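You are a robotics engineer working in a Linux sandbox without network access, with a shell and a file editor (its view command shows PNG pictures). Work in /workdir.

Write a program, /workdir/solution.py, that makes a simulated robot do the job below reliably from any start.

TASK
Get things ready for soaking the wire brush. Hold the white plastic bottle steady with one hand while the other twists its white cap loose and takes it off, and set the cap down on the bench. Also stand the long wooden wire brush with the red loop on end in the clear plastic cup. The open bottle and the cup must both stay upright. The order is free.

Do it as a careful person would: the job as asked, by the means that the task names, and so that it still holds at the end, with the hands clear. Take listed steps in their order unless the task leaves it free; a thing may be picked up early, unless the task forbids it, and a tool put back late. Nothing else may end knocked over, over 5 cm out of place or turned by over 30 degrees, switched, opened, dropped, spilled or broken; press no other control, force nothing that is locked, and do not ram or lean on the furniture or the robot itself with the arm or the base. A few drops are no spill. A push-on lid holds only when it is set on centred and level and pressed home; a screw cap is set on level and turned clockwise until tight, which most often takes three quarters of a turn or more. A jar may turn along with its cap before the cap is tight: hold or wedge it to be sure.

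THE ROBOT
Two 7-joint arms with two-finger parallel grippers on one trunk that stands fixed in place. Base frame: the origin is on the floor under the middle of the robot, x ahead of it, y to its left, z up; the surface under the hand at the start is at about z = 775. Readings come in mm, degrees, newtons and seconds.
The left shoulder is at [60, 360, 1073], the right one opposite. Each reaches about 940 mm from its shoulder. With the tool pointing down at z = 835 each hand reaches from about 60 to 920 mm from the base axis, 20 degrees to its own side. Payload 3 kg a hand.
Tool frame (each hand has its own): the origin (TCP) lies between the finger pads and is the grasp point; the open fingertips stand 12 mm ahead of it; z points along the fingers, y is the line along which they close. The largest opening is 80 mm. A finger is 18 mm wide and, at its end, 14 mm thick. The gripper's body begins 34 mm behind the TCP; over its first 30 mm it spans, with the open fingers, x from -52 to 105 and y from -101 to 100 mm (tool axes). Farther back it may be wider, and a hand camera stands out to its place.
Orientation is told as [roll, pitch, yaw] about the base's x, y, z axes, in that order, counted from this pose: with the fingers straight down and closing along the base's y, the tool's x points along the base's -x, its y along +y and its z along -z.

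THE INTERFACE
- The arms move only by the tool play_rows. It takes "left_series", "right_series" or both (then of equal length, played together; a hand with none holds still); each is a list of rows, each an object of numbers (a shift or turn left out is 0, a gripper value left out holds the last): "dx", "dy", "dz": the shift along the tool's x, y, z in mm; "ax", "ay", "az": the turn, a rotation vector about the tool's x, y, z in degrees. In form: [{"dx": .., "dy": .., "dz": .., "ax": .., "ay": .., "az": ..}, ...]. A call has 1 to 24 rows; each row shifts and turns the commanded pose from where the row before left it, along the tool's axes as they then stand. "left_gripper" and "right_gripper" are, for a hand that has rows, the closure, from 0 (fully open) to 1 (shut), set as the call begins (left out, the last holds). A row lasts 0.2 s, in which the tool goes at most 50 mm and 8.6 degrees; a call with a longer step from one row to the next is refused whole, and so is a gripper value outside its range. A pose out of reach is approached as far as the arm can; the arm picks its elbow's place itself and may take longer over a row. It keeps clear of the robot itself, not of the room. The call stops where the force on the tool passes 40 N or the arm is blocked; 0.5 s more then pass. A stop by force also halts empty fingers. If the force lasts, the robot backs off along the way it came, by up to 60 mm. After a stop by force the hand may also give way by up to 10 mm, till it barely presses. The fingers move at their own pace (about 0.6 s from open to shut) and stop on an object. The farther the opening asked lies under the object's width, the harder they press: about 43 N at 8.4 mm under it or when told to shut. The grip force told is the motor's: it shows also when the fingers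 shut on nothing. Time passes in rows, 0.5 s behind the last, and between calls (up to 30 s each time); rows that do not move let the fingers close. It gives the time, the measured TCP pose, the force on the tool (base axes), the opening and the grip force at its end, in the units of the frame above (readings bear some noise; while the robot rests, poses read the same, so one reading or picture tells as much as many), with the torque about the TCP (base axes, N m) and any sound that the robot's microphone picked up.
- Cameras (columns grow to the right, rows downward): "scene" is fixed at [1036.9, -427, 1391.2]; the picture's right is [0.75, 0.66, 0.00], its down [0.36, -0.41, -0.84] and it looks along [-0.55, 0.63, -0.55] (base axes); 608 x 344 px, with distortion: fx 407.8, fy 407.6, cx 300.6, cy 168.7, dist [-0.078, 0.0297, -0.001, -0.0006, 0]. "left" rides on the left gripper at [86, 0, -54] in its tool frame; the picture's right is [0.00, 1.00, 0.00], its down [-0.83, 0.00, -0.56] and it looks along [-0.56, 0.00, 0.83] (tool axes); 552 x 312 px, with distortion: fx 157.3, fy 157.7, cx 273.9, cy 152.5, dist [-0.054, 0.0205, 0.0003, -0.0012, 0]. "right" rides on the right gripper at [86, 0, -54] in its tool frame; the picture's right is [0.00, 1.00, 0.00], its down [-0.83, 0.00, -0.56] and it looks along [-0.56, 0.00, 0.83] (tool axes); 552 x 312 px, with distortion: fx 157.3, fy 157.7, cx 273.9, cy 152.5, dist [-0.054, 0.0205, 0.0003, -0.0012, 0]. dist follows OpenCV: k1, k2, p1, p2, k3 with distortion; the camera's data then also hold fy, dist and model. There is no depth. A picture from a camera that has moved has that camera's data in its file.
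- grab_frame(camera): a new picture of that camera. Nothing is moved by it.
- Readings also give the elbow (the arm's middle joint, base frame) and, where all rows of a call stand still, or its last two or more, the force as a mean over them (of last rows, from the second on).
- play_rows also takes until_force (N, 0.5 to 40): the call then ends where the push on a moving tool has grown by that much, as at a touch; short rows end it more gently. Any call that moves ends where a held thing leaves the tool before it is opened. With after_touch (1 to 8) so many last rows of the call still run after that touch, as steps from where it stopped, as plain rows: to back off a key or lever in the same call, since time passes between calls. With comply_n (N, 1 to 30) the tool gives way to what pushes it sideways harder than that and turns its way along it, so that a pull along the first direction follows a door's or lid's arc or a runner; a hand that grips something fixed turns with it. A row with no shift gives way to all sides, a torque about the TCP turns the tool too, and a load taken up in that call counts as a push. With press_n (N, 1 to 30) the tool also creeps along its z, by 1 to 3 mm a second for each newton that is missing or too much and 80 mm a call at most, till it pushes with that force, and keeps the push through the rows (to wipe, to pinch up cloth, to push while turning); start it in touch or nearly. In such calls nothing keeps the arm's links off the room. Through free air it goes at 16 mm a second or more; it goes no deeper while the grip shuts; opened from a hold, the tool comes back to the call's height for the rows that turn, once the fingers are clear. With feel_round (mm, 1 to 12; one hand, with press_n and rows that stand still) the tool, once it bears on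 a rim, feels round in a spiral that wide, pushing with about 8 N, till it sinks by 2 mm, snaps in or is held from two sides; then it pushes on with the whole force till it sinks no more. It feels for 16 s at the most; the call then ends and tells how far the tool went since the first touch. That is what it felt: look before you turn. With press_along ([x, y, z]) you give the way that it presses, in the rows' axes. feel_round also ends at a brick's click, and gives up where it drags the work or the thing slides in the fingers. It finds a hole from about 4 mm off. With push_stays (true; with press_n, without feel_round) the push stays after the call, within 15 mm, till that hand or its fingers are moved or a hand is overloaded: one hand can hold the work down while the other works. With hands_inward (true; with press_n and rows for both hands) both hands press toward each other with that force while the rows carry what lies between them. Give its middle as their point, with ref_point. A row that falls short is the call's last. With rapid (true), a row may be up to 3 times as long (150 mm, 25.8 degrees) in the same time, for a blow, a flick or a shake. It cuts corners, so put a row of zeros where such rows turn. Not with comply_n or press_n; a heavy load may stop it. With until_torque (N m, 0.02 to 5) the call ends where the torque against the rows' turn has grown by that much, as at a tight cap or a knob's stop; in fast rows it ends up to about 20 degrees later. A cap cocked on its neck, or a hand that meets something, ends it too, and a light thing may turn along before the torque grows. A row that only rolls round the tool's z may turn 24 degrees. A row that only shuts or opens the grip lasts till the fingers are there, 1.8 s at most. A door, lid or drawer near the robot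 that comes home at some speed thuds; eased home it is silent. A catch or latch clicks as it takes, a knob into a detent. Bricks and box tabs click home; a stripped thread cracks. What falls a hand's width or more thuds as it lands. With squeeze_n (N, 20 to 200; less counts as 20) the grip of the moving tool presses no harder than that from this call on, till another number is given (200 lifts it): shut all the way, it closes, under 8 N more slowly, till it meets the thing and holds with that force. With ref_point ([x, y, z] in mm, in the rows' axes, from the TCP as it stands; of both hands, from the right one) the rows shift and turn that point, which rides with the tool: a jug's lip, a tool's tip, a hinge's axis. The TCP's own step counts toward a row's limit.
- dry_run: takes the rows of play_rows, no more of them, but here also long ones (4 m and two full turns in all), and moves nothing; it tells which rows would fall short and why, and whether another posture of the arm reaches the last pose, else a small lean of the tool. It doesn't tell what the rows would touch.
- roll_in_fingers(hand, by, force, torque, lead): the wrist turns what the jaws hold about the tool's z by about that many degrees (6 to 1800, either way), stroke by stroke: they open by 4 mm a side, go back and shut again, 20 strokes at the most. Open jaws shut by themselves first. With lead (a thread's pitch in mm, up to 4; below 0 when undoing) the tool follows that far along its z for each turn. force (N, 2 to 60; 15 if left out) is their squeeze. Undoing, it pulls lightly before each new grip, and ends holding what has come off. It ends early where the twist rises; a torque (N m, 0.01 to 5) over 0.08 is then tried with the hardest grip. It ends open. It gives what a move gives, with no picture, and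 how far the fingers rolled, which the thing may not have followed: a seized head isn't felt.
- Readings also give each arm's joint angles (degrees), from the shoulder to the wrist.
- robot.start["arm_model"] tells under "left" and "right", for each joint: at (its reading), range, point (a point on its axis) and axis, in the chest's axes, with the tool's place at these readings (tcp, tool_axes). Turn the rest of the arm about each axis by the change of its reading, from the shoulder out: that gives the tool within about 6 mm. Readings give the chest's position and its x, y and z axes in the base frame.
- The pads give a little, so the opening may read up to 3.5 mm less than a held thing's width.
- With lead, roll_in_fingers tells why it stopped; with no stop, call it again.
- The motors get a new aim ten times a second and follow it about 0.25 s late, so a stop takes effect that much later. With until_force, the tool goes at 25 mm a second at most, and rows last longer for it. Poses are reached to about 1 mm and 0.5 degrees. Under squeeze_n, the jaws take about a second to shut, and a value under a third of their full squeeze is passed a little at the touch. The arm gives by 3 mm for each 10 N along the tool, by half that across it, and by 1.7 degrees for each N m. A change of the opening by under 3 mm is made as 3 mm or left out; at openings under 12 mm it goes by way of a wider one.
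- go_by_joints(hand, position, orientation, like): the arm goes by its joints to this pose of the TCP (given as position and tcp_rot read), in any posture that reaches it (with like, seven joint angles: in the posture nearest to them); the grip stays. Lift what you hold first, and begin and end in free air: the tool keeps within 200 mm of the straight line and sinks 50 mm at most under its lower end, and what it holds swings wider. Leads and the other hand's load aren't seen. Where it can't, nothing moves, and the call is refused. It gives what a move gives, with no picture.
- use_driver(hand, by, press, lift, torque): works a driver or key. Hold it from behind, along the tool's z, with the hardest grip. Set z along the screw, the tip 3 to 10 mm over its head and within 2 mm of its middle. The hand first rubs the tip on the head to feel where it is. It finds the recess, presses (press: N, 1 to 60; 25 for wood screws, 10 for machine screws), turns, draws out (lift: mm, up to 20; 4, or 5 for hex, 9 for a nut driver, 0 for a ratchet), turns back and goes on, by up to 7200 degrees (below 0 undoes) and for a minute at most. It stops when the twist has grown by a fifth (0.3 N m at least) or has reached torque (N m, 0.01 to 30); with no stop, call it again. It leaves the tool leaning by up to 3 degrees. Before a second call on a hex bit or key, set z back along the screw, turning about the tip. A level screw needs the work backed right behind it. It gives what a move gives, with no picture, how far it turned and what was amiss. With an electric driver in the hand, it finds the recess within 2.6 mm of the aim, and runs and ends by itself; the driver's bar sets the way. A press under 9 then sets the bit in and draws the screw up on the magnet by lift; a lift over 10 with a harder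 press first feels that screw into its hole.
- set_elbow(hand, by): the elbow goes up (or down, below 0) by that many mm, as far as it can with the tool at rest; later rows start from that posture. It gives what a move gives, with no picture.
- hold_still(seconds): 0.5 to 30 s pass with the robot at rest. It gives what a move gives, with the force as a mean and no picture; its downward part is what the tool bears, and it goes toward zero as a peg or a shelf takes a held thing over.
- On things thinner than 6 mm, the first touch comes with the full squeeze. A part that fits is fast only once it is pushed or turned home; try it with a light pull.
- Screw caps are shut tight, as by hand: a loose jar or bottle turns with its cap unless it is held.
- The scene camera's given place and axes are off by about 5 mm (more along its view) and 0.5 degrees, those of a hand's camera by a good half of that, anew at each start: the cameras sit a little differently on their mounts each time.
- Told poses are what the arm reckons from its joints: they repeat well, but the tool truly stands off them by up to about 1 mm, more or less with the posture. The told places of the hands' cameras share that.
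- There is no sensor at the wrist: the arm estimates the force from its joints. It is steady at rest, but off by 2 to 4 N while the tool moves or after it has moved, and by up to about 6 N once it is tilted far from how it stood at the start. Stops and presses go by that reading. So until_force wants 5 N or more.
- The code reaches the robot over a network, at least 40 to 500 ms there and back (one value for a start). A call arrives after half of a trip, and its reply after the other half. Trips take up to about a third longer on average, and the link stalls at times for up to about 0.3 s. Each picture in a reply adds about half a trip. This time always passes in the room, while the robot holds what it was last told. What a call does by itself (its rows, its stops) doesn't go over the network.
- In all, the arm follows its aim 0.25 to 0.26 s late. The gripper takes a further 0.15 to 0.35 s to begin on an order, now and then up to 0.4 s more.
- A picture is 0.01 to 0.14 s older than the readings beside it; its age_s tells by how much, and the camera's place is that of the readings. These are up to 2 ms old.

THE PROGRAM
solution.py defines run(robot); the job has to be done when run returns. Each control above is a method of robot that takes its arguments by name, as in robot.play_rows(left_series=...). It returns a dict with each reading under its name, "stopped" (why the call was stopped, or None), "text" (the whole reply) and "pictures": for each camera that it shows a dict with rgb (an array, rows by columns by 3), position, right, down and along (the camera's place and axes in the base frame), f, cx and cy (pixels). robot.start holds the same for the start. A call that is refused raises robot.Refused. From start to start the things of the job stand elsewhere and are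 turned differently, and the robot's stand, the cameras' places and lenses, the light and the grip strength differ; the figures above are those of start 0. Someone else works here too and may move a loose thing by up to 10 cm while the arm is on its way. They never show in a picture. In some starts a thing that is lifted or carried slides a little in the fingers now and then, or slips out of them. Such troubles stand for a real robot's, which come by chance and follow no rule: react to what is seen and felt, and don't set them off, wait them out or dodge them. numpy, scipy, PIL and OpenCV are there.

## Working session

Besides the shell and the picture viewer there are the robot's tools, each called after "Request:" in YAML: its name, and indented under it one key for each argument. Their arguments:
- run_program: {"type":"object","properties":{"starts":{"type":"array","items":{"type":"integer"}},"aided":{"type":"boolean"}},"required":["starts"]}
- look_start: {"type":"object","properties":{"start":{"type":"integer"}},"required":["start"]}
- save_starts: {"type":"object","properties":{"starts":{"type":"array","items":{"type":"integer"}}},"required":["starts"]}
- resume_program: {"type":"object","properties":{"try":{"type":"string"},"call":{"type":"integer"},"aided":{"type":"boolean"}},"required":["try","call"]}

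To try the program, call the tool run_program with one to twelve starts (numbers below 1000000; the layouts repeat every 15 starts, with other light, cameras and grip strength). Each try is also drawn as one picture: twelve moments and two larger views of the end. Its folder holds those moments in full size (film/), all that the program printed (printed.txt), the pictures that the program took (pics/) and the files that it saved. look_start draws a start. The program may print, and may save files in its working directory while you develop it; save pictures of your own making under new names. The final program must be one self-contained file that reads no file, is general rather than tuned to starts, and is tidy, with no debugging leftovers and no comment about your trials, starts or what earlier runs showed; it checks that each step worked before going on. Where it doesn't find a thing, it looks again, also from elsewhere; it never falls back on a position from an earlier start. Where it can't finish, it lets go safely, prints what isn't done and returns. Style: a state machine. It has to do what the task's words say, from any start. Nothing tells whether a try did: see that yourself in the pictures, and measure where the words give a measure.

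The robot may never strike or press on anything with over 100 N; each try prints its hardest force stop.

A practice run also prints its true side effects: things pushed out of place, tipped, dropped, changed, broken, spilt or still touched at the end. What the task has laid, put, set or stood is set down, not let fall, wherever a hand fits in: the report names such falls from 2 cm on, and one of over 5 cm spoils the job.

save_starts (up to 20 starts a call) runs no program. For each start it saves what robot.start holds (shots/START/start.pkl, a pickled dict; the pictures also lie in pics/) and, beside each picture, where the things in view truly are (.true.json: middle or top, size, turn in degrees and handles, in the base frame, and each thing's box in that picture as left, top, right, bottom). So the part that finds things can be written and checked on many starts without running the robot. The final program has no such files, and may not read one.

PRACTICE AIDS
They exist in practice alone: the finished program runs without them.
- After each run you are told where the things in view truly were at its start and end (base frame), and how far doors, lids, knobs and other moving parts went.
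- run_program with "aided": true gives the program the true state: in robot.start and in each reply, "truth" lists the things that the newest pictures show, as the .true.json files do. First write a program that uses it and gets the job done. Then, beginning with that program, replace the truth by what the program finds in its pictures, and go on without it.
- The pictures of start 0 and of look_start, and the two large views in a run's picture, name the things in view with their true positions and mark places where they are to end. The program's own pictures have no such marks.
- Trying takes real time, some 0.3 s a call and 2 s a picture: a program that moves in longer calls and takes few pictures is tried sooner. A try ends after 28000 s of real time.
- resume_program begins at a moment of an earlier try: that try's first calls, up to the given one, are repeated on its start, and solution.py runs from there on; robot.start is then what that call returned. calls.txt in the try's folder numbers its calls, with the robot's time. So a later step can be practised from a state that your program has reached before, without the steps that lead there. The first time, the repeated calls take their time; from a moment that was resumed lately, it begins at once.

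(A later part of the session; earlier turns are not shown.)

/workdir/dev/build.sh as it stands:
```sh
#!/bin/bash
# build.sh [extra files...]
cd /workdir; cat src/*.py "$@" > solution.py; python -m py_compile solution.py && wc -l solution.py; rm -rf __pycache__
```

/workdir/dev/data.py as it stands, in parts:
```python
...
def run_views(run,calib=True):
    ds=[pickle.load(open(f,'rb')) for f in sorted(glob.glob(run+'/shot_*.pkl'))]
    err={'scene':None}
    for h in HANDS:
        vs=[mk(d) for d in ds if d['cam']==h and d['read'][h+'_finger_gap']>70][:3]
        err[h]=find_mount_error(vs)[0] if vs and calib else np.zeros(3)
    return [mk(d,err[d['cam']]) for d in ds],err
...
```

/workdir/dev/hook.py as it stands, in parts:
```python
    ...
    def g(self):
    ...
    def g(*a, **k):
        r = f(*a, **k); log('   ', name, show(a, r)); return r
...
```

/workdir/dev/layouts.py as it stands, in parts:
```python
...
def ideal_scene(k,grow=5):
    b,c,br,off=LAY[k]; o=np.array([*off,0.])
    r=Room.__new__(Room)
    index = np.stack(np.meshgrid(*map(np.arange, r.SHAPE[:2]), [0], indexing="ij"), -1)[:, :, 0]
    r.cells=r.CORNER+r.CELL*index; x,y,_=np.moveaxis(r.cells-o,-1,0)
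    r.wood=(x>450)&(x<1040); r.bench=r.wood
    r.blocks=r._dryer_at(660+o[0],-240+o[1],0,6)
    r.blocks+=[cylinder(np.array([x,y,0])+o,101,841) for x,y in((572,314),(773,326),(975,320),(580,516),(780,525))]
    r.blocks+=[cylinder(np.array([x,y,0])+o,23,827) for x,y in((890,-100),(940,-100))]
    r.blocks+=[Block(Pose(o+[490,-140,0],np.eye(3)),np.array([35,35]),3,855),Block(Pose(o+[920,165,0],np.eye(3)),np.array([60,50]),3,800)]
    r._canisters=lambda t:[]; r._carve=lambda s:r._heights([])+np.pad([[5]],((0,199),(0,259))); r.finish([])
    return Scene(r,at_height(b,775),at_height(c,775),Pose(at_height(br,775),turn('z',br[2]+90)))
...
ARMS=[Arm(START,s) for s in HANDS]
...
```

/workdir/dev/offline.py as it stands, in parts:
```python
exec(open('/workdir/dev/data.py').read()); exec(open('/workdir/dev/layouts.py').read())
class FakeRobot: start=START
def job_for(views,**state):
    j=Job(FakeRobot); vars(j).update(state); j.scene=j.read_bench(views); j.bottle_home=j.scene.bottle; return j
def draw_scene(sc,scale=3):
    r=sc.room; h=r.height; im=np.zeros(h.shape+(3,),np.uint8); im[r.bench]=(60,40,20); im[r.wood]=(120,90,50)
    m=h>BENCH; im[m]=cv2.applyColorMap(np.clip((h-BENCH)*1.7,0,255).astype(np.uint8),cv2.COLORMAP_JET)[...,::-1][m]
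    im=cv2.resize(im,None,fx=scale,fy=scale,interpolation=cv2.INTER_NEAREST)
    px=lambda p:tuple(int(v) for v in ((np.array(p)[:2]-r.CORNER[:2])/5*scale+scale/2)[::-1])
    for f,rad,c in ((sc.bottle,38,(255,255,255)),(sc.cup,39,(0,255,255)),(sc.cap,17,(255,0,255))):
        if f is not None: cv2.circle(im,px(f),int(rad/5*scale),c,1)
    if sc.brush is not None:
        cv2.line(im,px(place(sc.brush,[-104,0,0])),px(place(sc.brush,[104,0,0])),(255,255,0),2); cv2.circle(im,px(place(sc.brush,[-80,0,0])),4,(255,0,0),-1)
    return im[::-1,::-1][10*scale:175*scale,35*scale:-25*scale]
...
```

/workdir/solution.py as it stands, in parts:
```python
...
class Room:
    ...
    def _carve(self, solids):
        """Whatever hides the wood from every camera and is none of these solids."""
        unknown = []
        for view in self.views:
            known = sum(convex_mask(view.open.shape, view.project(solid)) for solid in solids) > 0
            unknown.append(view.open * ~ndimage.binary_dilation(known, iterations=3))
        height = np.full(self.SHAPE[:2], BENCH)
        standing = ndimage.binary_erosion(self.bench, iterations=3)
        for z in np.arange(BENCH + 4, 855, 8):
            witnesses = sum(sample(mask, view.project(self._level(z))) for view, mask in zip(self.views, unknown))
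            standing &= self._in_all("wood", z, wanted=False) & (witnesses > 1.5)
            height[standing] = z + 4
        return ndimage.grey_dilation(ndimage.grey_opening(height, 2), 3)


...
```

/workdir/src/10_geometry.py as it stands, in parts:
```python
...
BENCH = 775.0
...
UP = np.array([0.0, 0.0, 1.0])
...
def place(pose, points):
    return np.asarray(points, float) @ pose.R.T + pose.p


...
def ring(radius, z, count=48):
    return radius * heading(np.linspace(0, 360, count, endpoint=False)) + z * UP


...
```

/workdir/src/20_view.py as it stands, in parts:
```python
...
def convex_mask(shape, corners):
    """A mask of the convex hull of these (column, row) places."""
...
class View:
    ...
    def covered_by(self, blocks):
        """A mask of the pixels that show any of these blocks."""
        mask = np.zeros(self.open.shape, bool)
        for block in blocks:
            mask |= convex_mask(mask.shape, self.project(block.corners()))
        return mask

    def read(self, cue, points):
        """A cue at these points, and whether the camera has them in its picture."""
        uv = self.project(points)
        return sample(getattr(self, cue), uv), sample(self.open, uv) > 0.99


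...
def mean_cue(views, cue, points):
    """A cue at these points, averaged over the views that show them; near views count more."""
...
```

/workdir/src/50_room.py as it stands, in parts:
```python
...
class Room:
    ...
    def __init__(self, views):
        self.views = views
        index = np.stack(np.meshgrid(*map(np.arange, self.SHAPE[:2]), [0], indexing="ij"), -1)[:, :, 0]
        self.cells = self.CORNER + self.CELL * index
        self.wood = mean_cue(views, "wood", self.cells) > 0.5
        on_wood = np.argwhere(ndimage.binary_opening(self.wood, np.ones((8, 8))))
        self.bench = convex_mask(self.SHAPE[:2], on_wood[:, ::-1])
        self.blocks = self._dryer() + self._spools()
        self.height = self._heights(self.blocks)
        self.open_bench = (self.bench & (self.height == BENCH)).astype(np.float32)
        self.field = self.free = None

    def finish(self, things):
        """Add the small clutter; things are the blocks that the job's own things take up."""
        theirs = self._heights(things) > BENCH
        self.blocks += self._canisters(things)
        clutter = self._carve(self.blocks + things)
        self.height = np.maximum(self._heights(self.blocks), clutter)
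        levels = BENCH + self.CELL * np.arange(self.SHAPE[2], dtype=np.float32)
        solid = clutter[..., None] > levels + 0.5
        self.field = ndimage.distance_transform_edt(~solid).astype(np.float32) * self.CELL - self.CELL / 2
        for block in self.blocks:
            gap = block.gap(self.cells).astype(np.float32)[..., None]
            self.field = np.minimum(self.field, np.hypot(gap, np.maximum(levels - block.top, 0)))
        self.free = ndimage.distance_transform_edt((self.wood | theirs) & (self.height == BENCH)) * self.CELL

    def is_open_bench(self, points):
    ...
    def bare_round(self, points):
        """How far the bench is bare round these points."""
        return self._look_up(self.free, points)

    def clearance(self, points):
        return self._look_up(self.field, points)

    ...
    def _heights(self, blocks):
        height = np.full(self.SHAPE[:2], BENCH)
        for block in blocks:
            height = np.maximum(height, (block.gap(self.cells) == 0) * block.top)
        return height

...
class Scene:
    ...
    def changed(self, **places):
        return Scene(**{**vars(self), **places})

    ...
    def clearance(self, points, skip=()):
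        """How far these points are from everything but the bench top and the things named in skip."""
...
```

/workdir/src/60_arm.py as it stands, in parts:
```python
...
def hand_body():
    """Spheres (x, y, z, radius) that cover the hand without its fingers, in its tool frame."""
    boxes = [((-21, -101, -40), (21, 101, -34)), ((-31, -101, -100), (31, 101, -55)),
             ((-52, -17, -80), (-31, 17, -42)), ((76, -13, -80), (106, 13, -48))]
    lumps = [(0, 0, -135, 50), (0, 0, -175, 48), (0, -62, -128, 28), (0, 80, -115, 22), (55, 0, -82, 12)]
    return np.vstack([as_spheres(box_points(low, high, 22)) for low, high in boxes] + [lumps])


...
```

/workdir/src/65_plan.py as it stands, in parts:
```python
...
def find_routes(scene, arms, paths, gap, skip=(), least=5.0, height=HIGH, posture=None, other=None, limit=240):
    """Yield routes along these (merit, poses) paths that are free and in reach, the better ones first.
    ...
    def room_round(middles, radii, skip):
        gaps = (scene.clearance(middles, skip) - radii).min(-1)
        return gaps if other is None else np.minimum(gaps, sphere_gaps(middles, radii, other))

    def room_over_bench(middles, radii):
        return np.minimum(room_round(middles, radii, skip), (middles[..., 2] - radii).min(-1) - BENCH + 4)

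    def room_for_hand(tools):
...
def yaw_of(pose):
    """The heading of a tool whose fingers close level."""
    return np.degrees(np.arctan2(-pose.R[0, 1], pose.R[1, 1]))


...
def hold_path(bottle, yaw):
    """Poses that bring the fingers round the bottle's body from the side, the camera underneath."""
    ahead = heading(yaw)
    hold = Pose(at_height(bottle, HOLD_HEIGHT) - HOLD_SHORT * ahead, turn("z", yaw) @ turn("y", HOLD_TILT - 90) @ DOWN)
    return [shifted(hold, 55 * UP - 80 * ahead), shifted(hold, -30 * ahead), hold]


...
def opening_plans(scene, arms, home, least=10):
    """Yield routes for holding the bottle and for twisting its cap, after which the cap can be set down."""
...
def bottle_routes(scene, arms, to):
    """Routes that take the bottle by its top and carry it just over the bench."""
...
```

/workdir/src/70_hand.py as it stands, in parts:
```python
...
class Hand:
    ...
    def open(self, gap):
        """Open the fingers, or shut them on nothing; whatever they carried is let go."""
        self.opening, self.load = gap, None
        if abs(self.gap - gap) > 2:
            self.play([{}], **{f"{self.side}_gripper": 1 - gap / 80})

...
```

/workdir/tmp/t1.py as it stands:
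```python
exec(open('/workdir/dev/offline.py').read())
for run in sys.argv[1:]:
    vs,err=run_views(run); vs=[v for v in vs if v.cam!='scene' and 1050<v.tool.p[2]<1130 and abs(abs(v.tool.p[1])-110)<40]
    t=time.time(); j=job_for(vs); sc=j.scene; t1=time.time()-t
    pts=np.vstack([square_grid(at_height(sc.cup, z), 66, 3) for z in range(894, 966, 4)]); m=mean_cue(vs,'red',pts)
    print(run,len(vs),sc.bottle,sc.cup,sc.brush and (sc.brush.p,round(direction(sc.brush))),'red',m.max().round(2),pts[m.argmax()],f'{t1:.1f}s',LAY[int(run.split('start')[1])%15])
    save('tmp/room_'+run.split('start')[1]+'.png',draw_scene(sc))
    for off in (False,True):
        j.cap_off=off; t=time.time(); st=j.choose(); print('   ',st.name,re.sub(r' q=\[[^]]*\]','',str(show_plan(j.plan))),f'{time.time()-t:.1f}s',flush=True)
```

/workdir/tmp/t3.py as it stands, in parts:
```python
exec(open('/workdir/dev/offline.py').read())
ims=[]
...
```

View /workdir/tmp/a.png

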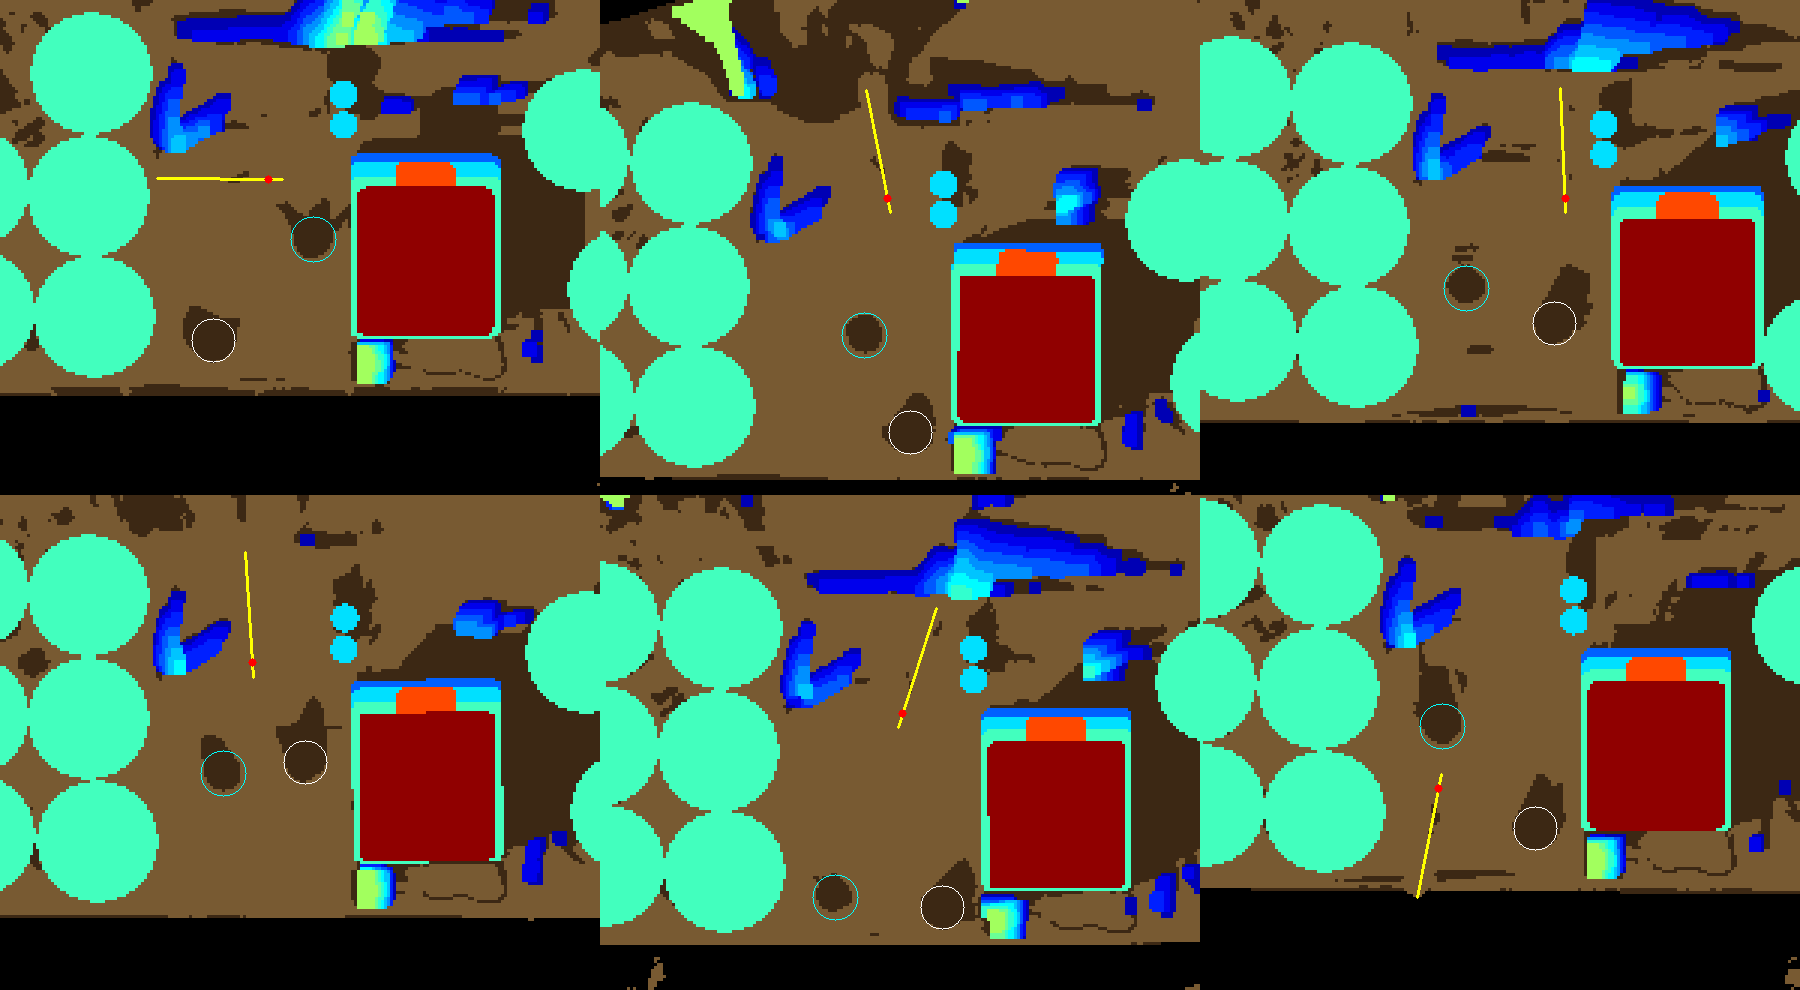

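```bash
cd /workdir && (OMP_NUM_THREADS=1 python tmp/t1.py runs/009_start0 runs/006_start{1,5} > tmp/a.txt 2>&1 & OMP_NUM_THREADS=1 python tmp/t1.py runs/006_start{2,4,6} > tmp/b.txt 2>&1; wait); cat tmp/a.txt tmp/b.txt
```

```text
runs/009_start0 6 [530. 116. 775.] [697.5 -49.8 775. ] (array([799.6, 105.2, 775. ]), 90) red 0.35 [715.5 -16.8 962. ] 5.2s ((530, 115), (698, -48), (803, 104, 0), (0, 0))
    HOLD_BOTTLE left p=[522. 117. 868.] yaw=-5 tilt=70 m=25 | right p=[530. 116. 934.] yaw=-150 tilt=0 m=27 1.2s
    TAKE_BRUSH left p=[797. 103. 790.] yaw=-96 tilt=8 m=21 1.1s
runs/006_start1 8 [376.5 -45.5 775. ] [538.   31.5 775. ] (array([844.7,   8.7, 775. ]), 11) red 0.24 [550.   97.5 962. ] 6.4s ((376, -45), (538, 32), (845, 7, -79), (-150, 0))
    PUSH_BRUSH left p=[748.  27. 794.] yaw=47 tilt=17 m=30 31.8s
    PUSH_BRUSH left p=[748.  27. 794.] yaw=47 tilt=17 m=30 8.6s
runs/006_start5 8 [410.  -98.5 775. ] [427.2  79.8 775. ] (array([809.5, -56.4, 775. ]), -18) red 0.31 [484.2 145.8 962. ] 6.5s ((410, -97), (427, 80), (808, -57, -107), (-100, -50))
    HOLD_BOTTLE left p=[403. -94. 868.] yaw=-35 tilt=70 m=21 | right p=[410. -98. 934.] yaw=180 tilt=0 m=26 1.3s
    TAKE_BRUSH right p=[730. -37. 791.] yaw=162 tilt=20 m=36 0.9s
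runs/006_start2 8 [ 557.5 -118.2  775. ] [616.5  28.5 775. ] (array([ 846.8, -132.9,  775. ]), 2) red 0.42 [577.5  79.5 938. ] 6.4s ((557, -117), (618, 29), (847, -133, -88), (-50, -100))
    HOLD_BOTTLE right p=[ 550. -118.  868.] yaw=-0 tilt=70 m=22 | left p=[ 558. -118.  934.] yaw=35 tilt=0 m=27 12.9s
    PUSH_BRUSH right p=[780. -93. 794.] yaw=63 tilt=17 m=35 6.9s
runs/006_start4 8 [651.8 -36.5 775. ] [634.  100.8 775. ] (array([897.6,  56.1, 775. ]), 4) red 0.4 [577.  148.8 942. ] 6.2s ((652, -35), (635, 102), (896, 56, -86), (-50, 0))
    TAKE_BRUSH left p=[822.  46. 792.] yaw=-176 tilt=24 m=26 13.6s
    TAKE_BRUSH left p=[822.  46. 792.] yaw=-176 tilt=24 m=26 0.7s
runs/006_start6 8 [541.  -86.5 775. ] [711.5  68.8 775. ] (array([529.6,  90.1, 775. ]), 169) red 0.31 [693.5 128.8 894. ] 6.1s ((541, -86), (713, 69), (531, 91, 79), (0, -50))
    HOLD_BOTTLE left p=[538. -79. 868.] yaw=-70 tilt=70 m=32 | right p=[541. -86. 934.] yaw=145 tilt=0 m=27 1.1s
    TAKE_BRUSH right p=[462. 111. 792.] yaw=1 tilt=24 m=14 1.1s
```

```bash
cd /workdir && cat > tmp/dbg.py <<'EOF'
exec(open('/workdir/dev/offline.py').read())
import os
def real_scene(run):
    vs,err=run_views(run); vs=[v for v in vs if v.cam!='scene' and 1050<v.tool.p[2]<1130 and abs(abs(v.tool.p[1])-110)<40]
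    return job_for(vs).scene
for run in sys.argv[1:]:
    sc=real_scene(run); home=sc.bottle
    print(run,sc.bottle,sc.cup)
    body=hand_body()
    for foot in [home,*(home+ring(33,0,8))]:
        s=sc.changed(bottle=foot)
        line=np.linspace(home,foot,12)+12*UP; gaps=sc.clearance(line,{'bottle'})
        cl=[(round(float((s.clearance(place(hold_path(foot,y)[-1],body[:,:3]),{'bottle'})-body[:,3]).min())),y) for y in range(-110,111,5)]
        paths=[(0,hold_path(foot,y)) for y in range(-110,111,5)]
        holds=list(itertools.islice(find_routes(s,ARMS,paths,80,{'bottle'},4),4))
        pl=next(opening_plans(s,ARMS,home,4),None)
        print('  ',(foot-home)[:2],'bare',sc.room.bare_round(line[-1:]).round(),'gaps',gaps[[0,-1]].round(),gaps.min().round(),'route',any(bottle_routes(sc,ARMS,foot)),sorted(cl)[::-1][:3],[(h.arm.side[0],round(yaw_of(h.poses[-1])),round(h.merit)) for h in holds],pl and (pl[0].arm.side,round(pl[0].merit)),flush=True)
EOF
(OMP_NUM_THREADS=1 python tmp/dbg.py runs/006_start{1,2} > tmp/a.txt 2>&1 & OMP_NUM_THREADS=1 python tmp/dbg.py runs/006_start4 > tmp/b.txt 2>&1; wait); cat tmp/a.txt tmp/b.txt
```

```text
runs/006_start1 [376.5 -45.5 775. ] [538.   31.5 775. ]
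   [0. 0.] bare [37.] gaps [62. 62.] 62.0 route False [(59, -50), (59, -55), (52, -60)] [('l', -95, 25), ('l', -90, 24), ('l', -85, 23), ('l', -80, 23)] None
   [33.  0.] bare [6.] gaps [62. 68.] 62.0 route False [(36, -45), (36, -50), (28, -55)] [('l', -30, 21), ('l', -65, 20), ('l', -35, 18), ('l', -25, 17)] ('left', 21)
   [23.3 23.3] bare [6.] gaps [62. 89.] 62.0 route False [(60, -45), (51, -50), (50, -40)] [('l', -70, 21), ('l', -30, 21), ('l', -75, 21), ('l', -65, 20)] ('left', 21)
   [ 0. 33.] bare [8.] gaps [62. 95.] 62.0 route False [(76, -45), (76, -50), (67, -40)] [('l', -95, 24), ('l', -100, 23), ('l', -90, 22), ('r', -95, 21)] ('left', 24)
   [-23.3  23.3] bare [14.] gaps [62. 86.] 62.0 route False [(90, -50), (86, -55), (82, -45)] [('l', -110, 29), ('r', -110, 29), ('l', -105, 27), ('r', -105, 27)] ('left', 29)
   [-33.   0.] bare [38.] gaps [62. 64.] 62.0 route False [(85, -55), (84, -60), (79, -50)] [('r', -110, 30), ('l', -110, 29), ('r', -105, 29), ('l', -105, 27)] None
   [-23.3 -23.3] bare [13.] gaps [62. 39.] 39.0 route False [(72, -65), (67, -60), (67, -70)] [('l', -100, 27), ('l', -105, 27), ('r', -100, 26), ('r', -105, 26)] None
   [  0. -33.] bare [8.] gaps [62. 29.] 29.0 route False [(52, -65), (48, -60), (48, -70)] [('l', -90, 26), ('l', -85, 25), ('l', -80, 24), ('l', -95, 24)] None
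   [ 23.3 -23.3] bare [8.] gaps [62. 44.] 44.0 route False [(36, -55), (32, -60), (28, -50)] [('l', -75, 24), ('l', -80, 24), ('l', -70, 22), ('l', -30, 19)] ('left', 19)
runs/006_start2 [ 557.5 -118.2  775. ] [616.5  28.5 775. ]
   [0. 0.] bare [37.] gaps [97. 97.] 97.0 route False [(25, -20), (25, -25), (19, -15)] [('r', 0, 22)] ('right', 22)
   [33.  0.] bare [7.] gaps [97. 97.] 97.0 route False [(15, -15), (14, -10), (10, -5)] [('r', 0, 21), ('l', -20, 14)] ('right', 21)
   [23.3 23.3] bare [15.] gaps [97. 94.] 94.0 route False [(26, -5), (25, 0), (21, 5)] [('r', 0, 28), ('r', 5, 26), ('r', 10, 20)] ('right', 28)
   [ 0. 33.] bare [40.] gaps [97. 94.] 94.0 route False [(38, -5), (37, -10), (34, 0)] [('r', 5, 27), ('r', 10, 22), ('r', 15, 18)] ('right', 27)
   [-23.3  23.3] bare [61.] gaps [ 97. 113.] 97.0 route True [(48, -15), (43, -20), (40, -10)] [('r', 5, 27), ('r', 10, 23), ('l', -25, 22), ('r', 15, 18)] ('right', 27)
   [-33.   0.] bare [49.] gaps [97. 97.] 97.0 route True [(44, -25), (44, -30), (38, -35)] [('l', -60, 17), ('r', 5, 15), ('l', -65, 15)] ('left', 17)
   [-23.3 -23.3] bare [24.] gaps [97. 73.] 73.0 route False [(42, -40), (37, -35), (37, -45)] [('l', -60, 19), ('l', -65, 16)] ('left', 19)
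   [  0. -33.] bare [9.] gaps [97. 64.] 64.0 route False [(33, -40), (28, -45), (24, -35)] [] None
   [ 23.3 -23.3] bare [6.] gaps [97. 73.] 73.0 route False [(19, -35), (13, -30), (12, -40)] [('l', -30, 19), ('l', -25, 17)] ('left', 19)
runs/006_start4 [651.8 -36.5 775. ] [634.  100.8 775. ]
   [0. 0.] bare [37.] gaps [78. 78.] 78.0 route False [(0, 0), (0, -5), (0, -10)] [] None
   [33.  0.] bare [5.] gaps [78. 78.] 78.0 route False [(0, 0), (0, -5), (0, -10)] [] None
   [23.3 23.3] bare [6.] gaps [78. 87.] 78.0 route False [(0, 10), (0, 5), (0, 0)] [] None
   [ 0. 33.] bare [19.] gaps [78. 72.] 72.0 route False [(1, 10), (0, 15), (0, 5)] [] None
   [-23.3  23.3] bare [44.] gaps [78. 80.] 78.0 route False [(7, 0), (3, 5), (0, 10)] [] None
   [-33.   0.] bare [61.] gaps [78. 78.] 78.0 route True [(0, 0), (0, -5), (0, -10)] [] None
   [-23.3 -23.3] bare [43.] gaps [78. 55.] 55.0 route False [(0, -10), (0, -15), (0, -20)] [] None
   [  0. -33.] bare [18.] gaps [78. 45.] 45.0 route False [(0, -15), (0, -20), (0, -25)] [] None
   [ 23.3 -23.3] bare [7.] gaps [78. 55.] 55.0 route False [(0, -10), (0, -15), (0, -20)] [] None
```

```bash
cd /workdir && python - <<'EOF'
s=open('src/50_room.py').read()
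s=s.replace('''        self.wood = mean_cue(views, "wood", self.cells) > 0.5
        on_wood = np.argwhere(ndimage.binary_opening(self.wood, np.ones((8, 8))))
        self.bench = convex_mask(self.SHAPE[:2], on_wood[:, ::-1])
''','''        wood = ndimage.binary_opening(mean_cue(views, "wood", self.cells) > 0.5, np.ones((8, 8)))
        self.bench = convex_mask(self.SHAPE[:2], np.argwhere(wood)[:, ::-1])
''')
s=s.replace('''        theirs = self._heights(things) > BENCH
''','')
s=s.replace('''        self.free = ndimage.distance_transform_edt((self.wood | theirs) & (self.height == BENCH)) * self.CELL
''','''        for view in self.views:
            view.bare = np.maximum(view.wood, ndimage.binary_dilation(view.covered_by(things), iterations=2))
        bare = ndimage.binary_closing(mean_cue(self.views, "bare", self.cells) > 0.4, np.ones((3, 3)))
        self.free = ndimage.distance_transform_edt(bare & self.bench & (self.height == BENCH)) * self.CELL
''')
open('src/50_room.py','w').write(s)
s=open('dev/offline.py').read()
s=s.replace('im[r.wood]=','im[r.free>0]=')
open('dev/offline.py','w').write(s)
s=open('dev/layouts.py').read()
s=s.replace("r.wood=(x>450)&(x<1040); r.bench=r.wood","r.bench=(x>450)&(x<1040); r.views=[]")
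s=s.replace("r.finish([])","g=globals(); mc=g['mean_cue']; g['mean_cue']=lambda *a:np.ones(r.SHAPE[:2]); r.finish([]); g['mean_cue']=mc")
open('dev/layouts.py','w').write(s)
EOF
(OMP_NUM_THREADS=1 python tmp/t1.py runs/009_start0 runs/006_start{1,5} > tmp/a.txt 2>&1 & OMP_NUM_THREADS=1 python tmp/t1.py runs/006_start{2,4,6} > tmp/b.txt 2>&1; wait); cat tmp/a.txt tmp/b.txt | grep -v BRUSH
```

```text
runs/009_start0 6 [530. 116. 775.] [697.5 -49.8 775. ] (array([799.6, 105.2, 775. ]), 90) red 0.35 [715.5 -16.8 962. ] 5.4s ((530, 115), (698, -48), (803, 104, 0), (0, 0))
    HOLD_BOTTLE left p=[522. 117. 868.] yaw=-5 tilt=70 m=25 | right p=[530. 116. 934.] yaw=-150 tilt=0 m=27 1.3s
runs/006_start1 8 [376.5 -45.5 775. ] [538.   31.5 775. ] (array([844.7,   8.7, 775. ]), 11) red 0.24 [550.   97.5 962. ] 6.6s ((376, -45), (538, 32), (845, 7, -79), (-150, 0))
runs/006_start5 8 [410.  -98.5 775. ] [427.2  79.8 775. ] (array([809.5, -56.4, 775. ]), -18) red 0.31 [484.2 145.8 962. ] 6.3s ((410, -97), (427, 80), (808, -57, -107), (-100, -50))
    HOLD_BOTTLE left p=[403. -94. 868.] yaw=-35 tilt=70 m=21 | right p=[410. -98. 934.] yaw=180 tilt=0 m=26 1.3s
runs/006_start2 8 [ 557.5 -118.2  775. ] [616.5  28.5 775. ] (array([ 846.8, -132.9,  775. ]), 2) red 0.42 [577.5  79.5 938. ] 6.4s ((557, -117), (618, 29), (847, -133, -88), (-50, -100))
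    HOLD_BOTTLE right p=[ 550. -118.  868.] yaw=-0 tilt=70 m=22 | left p=[ 558. -118.  934.] yaw=35 tilt=0 m=27 34.9s
runs/006_start4 8 [651.8 -36.5 775. ] [634.  100.8 775. ] (array([897.6,  56.1, 775. ]), 4) red 0.4 [577.  148.8 942. ] 6.4s ((652, -35), (635, 102), (896, 56, -86), (-50, 0))
runs/006_start6 8 [541.  -86.5 775. ] [711.5  68.8 775. ] (array([529.6,  90.1, 775. ]), 169) red 0.31 [693.5 128.8 894. ] 6.1s ((541, -86), (713, 69), (531, 91, 79), (0, -50))
    HOLD_BOTTLE left p=[538. -79. 868.] yaw=-70 tilt=70 m=32 | right p=[541. -86. 934.] yaw=145 tilt=0 m=27 1.2s
```

```bash
cd /workdir && python - <<'EOF'
s=open('src/65_plan.py').read()
s=s.replace('''        return np.minimum(room_round(middles, radii, skip), (middles[..., 2] - radii).min(-1) - BENCH + 4)
''','''        return np.where((middles[..., 2] - radii).min(-1) > BENCH + 8, room_round(middles, radii, skip), -1)
''')
open('src/65_plan.py','w').write(s)
EOF
(OMP_NUM_THREADS=1 python tmp/t1.py runs/009_start0 runs/006_start{1,5} > tmp/a.txt 2>&1 & OMP_NUM_THREADS=1 python tmp/t1.py runs/006_start{2,4,6} > tmp/b.txt 2>&1; wait); cat tmp/a.txt tmp/b.txt | cut -c1-170
```

```text
runs/009_start0 6 [530. 116. 775.] [697.5 -49.8 775. ] (array([799.6, 105.2, 775. ]), 90) red 0.35 [715.5 -16.8 962. ] 5.2s ((530, 115), (698, -48), (803, 104, 0), (0, 0)
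    HOLD_BOTTLE left p=[522. 117. 868.] yaw=-5 tilt=70 m=40 | right p=[530. 116. 934.] yaw=-150 tilt=0 m=27 1.3s
    TAKE_BRUSH left p=[797. 103. 790.] yaw=-96 tilt=8 m=21 1.1s
runs/006_start1 8 [376.5 -45.5 775. ] [538.   31.5 775. ] (array([844.7,   8.7, 775. ]), 11) red 0.24 [550.   97.5 962. ] 6.5s ((376, -45), (538, 32), (845, 7, -79), (-15
    HOLD_BOTTLE left p=[370. -41. 868.] yaw=-35 tilt=70 m=34 | right p=[376. -46. 934.] yaw=0 tilt=0 m=14 8.1s
    PUSH_BRUSH left p=[748.  27. 794.] yaw=47 tilt=17 m=30 8.2s
runs/006_start5 8 [410.  -98.5 775. ] [427.2  79.8 775. ] (array([809.5, -56.4, 775. ]), -18) red 0.31 [484.2 145.8 962. ] 6.3s ((410, -97), (427, 80), (808, -57, -107), 
    HOLD_BOTTLE left p=[403. -94. 868.] yaw=-35 tilt=70 m=22 | right p=[410. -98. 934.] yaw=180 tilt=0 m=26 1.3s
    TAKE_BRUSH right p=[730. -37. 791.] yaw=162 tilt=20 m=36 0.8s
runs/006_start2 8 [ 557.5 -118.2  775. ] [616.5  28.5 775. ] (array([ 846.8, -132.9,  775. ]), 2) red 0.42 [577.5  79.5 938. ] 6.5s ((557, -117), (618, 29), (847, -133, -
    MOVE_BOTTLE left p=[ 558.  -85. 1003.] yaw=-0 tilt=0 m=42 12.4s
    PUSH_BRUSH right p=[780. -93. 794.] yaw=63 tilt=17 m=35 6.7s
runs/006_start4 8 [651.8 -36.5 775. ] [634.  100.8 775. ] (array([897.6,  56.1, 775. ]), 4) red 0.4 [577.  148.8 942. ] 6.4s ((652, -35), (635, 102), (896, 56, -86), (-50
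    MOVE_BOTTLE left p=[ 558.   -2. 1003.] yaw=-0 tilt=0 m=41 32.1s
    TAKE_BRUSH left p=[822.  46. 792.] yaw=-176 tilt=24 m=26 0.6s
runs/006_start6 8 [541.  -86.5 775. ] [711.5  68.8 775. ] (array([529.6,  90.1, 775. ]), 169) red 0.31 [693.5 128.8 894. ] 5.8s ((541, -86), (713, 69), (531, 91, 79), (0,
    HOLD_BOTTLE left p=[538. -79. 868.] yaw=-70 tilt=70 m=33 | right p=[541. -86. 934.] yaw=145 tilt=0 m=27 1.1s
    TAKE_BRUSH right p=[462. 111. 792.] yaw=1 tilt=24 m=14 0.9s
```

```bash
cd /workdir && dev/build.sh dev/hook.py
```

```text
1619 solution.py
```

Request:
run_program:
  starts: [0,5]
  aided: true

```text
start 0: the program ran to its end; ended at 408 s after 216 calls; force stops 0; side effects: none; picture: runs/010_start0/film.png
truly, at the start (base frame, mm): isopropyl bottle middle [530.0, 115.0, 854.0], turned 54.0 degrees; brass brush middle [803.0, 104.0, 786.0], turned 0.0 degrees; rinse cup middle [698.0, -48.0, 830.0], turned -15.0 degrees; isopropyl bottle cap middle [530.0, 115.0, 928.0], turned 54.0 degrees; filament dryer plug middle [490.0, -140.0, 830.0], turned -6.0 degrees; filament dryer lid middle [670.0, -240.0, 888.0], turned to -0.0 degrees (shut 0.0, open 100.0); grey filament spool middle [572.0, 314.0, 808.0], turned -10.0 degrees; silver filament spool middle [580.0, 516.0, 808.0], turned -57.0 degrees; filament dryer middle [685.0, -240.0, 808.0], turned 90.0 degrees; filament dryer cord middle [490.0, -287.0, 790.0]
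truly, at the end (base frame, mm): isopropyl bottle middle [533.0, 116.0, 854.0], turned 54.0 degrees; brass brush middle [717.0, -40.0, 877.0], turned 62.0 degrees; rinse cup middle [698.0, -48.0, 830.0], turned -15.0 degrees; empty spool middle [600.0, -534.0, 836.0], turned 10.0 degrees; silver filament spool middle [580.0, 516.0, 808.0], turned -57.0 degrees; winder take up turntable middle [600.0, -534.0, 800.0], turned to -0.0 degrees (shut 0.0, open 360.0); grey filament spool middle [572.0, 314.0, 808.0], turned -10.0 degrees; filament dryer cord middle [490.0, -287.0, 790.0]
truly, parts that move: filament dryer lid turns from 0 (shut) to 100 (open) degrees: -0 at the start, -0 to -0 on the way, -0 at the end; winder take up turntable turns from 0 (shut) to 360 (open) degrees: -0 at the start, -0 to -0 on the way, -0 at the end; flush cutters handle turns from 0 (shut) to 19 (open) degrees: -0 at the start, -0 to -0 on the way, -0 at the end; filament dryer start button slides from 0 (shut) to 4 (open) mm: -0 at the start, -0 to -0 on the way, -0 at the end; flush cutters handle turns from 0 (shut) to 19 (open) degrees: -0 at the start, -0 to -0 on the way, -0 at the end; flush cutters handle turns from 0 (shut) to 19 (open) degrees: -0 at the start, -0 to -0 on the way, -0 at the end; filament dryer heat dial turns from 0 (shut) to 120 (open) degrees: 0 at the start, 0 to 0 on the way, 0 at the end
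hold_bottle unscrew set_cap_down take_brush TAKE_BRUSH: the fingers met something above the bench
take_brush pass_brush stand_brush Done.

start 5: the program ran to its end; ended at 399 s after 189 calls; force stops 0; side effects: none; picture: runs/010_start5/film.png
truly, at the start (base frame, mm): isopropyl bottle middle [410.0, -97.0, 854.0], turned 121.0 degrees; brass brush middle [808.0, -57.0, 786.0], turned -107.0 degrees; rinse cup middle [427.0, 80.0, 830.0], turned 95.0 degrees; isopropyl bottle cap middle [410.0, -97.0, 928.0], turned 120.0 degrees; filament dryer lid middle [570.0, -290.0, 888.0], turned to -0.0 degrees (shut 0.0, open 100.0); filament dryer plug middle [390.0, -190.0, 830.0], turned -6.0 degrees; grey filament spool middle [472.0, 264.0, 808.0], turned -10.0 degrees; red filament spool middle [673.0, 276.0, 808.0], turned -12.0 degrees; filament dryer middle [585.0, -290.0, 808.0], turned 90.0 degrees; filament dryer cord middle [390.0, -337.0, 790.0]
truly, at the end (base frame, mm): isopropyl bottle middle [412.0, -98.0, 854.0], turned 121.0 degrees; brass brush middle [439.0, 97.0, 877.0], turned 95.0 degrees; rinse cup middle [427.0, 80.0, 830.0], turned 94.0 degrees; empty spool middle [500.0, -584.0, 836.0], turned 10.0 degrees; silver filament spool middle [480.0, 466.0, 808.0], turned -57.0 degrees; filament dryer lid middle [570.0, -290.0, 888.0], turned to -0.0 degrees (shut 0.0, open 100.0); winder take up turntable middle [500.0, -584.0, 800.0], turned to -0.0 degrees (shut 0.0, open 360.0); filament dryer cord middle [390.0, -337.0, 790.0]; white filament spool middle [475.0, 667.0, 808.0], turned -92.0 degrees; grey filament spool middle [472.0, 264.0, 808.0], turned -10.0 degrees
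truly, parts that move: filament dryer lid turns from 0 (shut) to 100 (open) degrees: -0 at the start, -0 to -0 on the way, -0 at the end; winder take up turntable turns from 0 (shut) to 360 (open) degrees: -0 at the start, -0 to -0 on the way, -0 at the end; flush cutters handle turns from 0 (shut) to 19 (open) degrees: -0 at the start, -0 to -0 on the way, -0 at the end; flush cutters handle turns from 0 (shut) to 19 (open) degrees: -0 at the start, -0 to -0 on the way, -0 at the end; filament dryer start button slides from 0 (shut) to 4 (open) mm: -0 at the start, -0 to -0 on the way, -0 at the end; filament dryer heat dial turns from 0 (shut) to 120 (open) degrees: 0 at the start, 0 to 0 on the way, 0 at the end; filament dryer power switch turns from 0 (shut) to 44 (open) degrees: -0 at the start, -0 to -0 on the way, -0 at the end; flush cutters handle turns from 0 (shut) to 19 (open) degrees: -0 at the start, -0 to -0 on the way, -0 at the end
hold_bottle unscrew set_cap_down take_brush TAKE_BRUSH: the right fingers are 0 mm apart, so they don't hold the brush
take_brush stand_brush Done.
```

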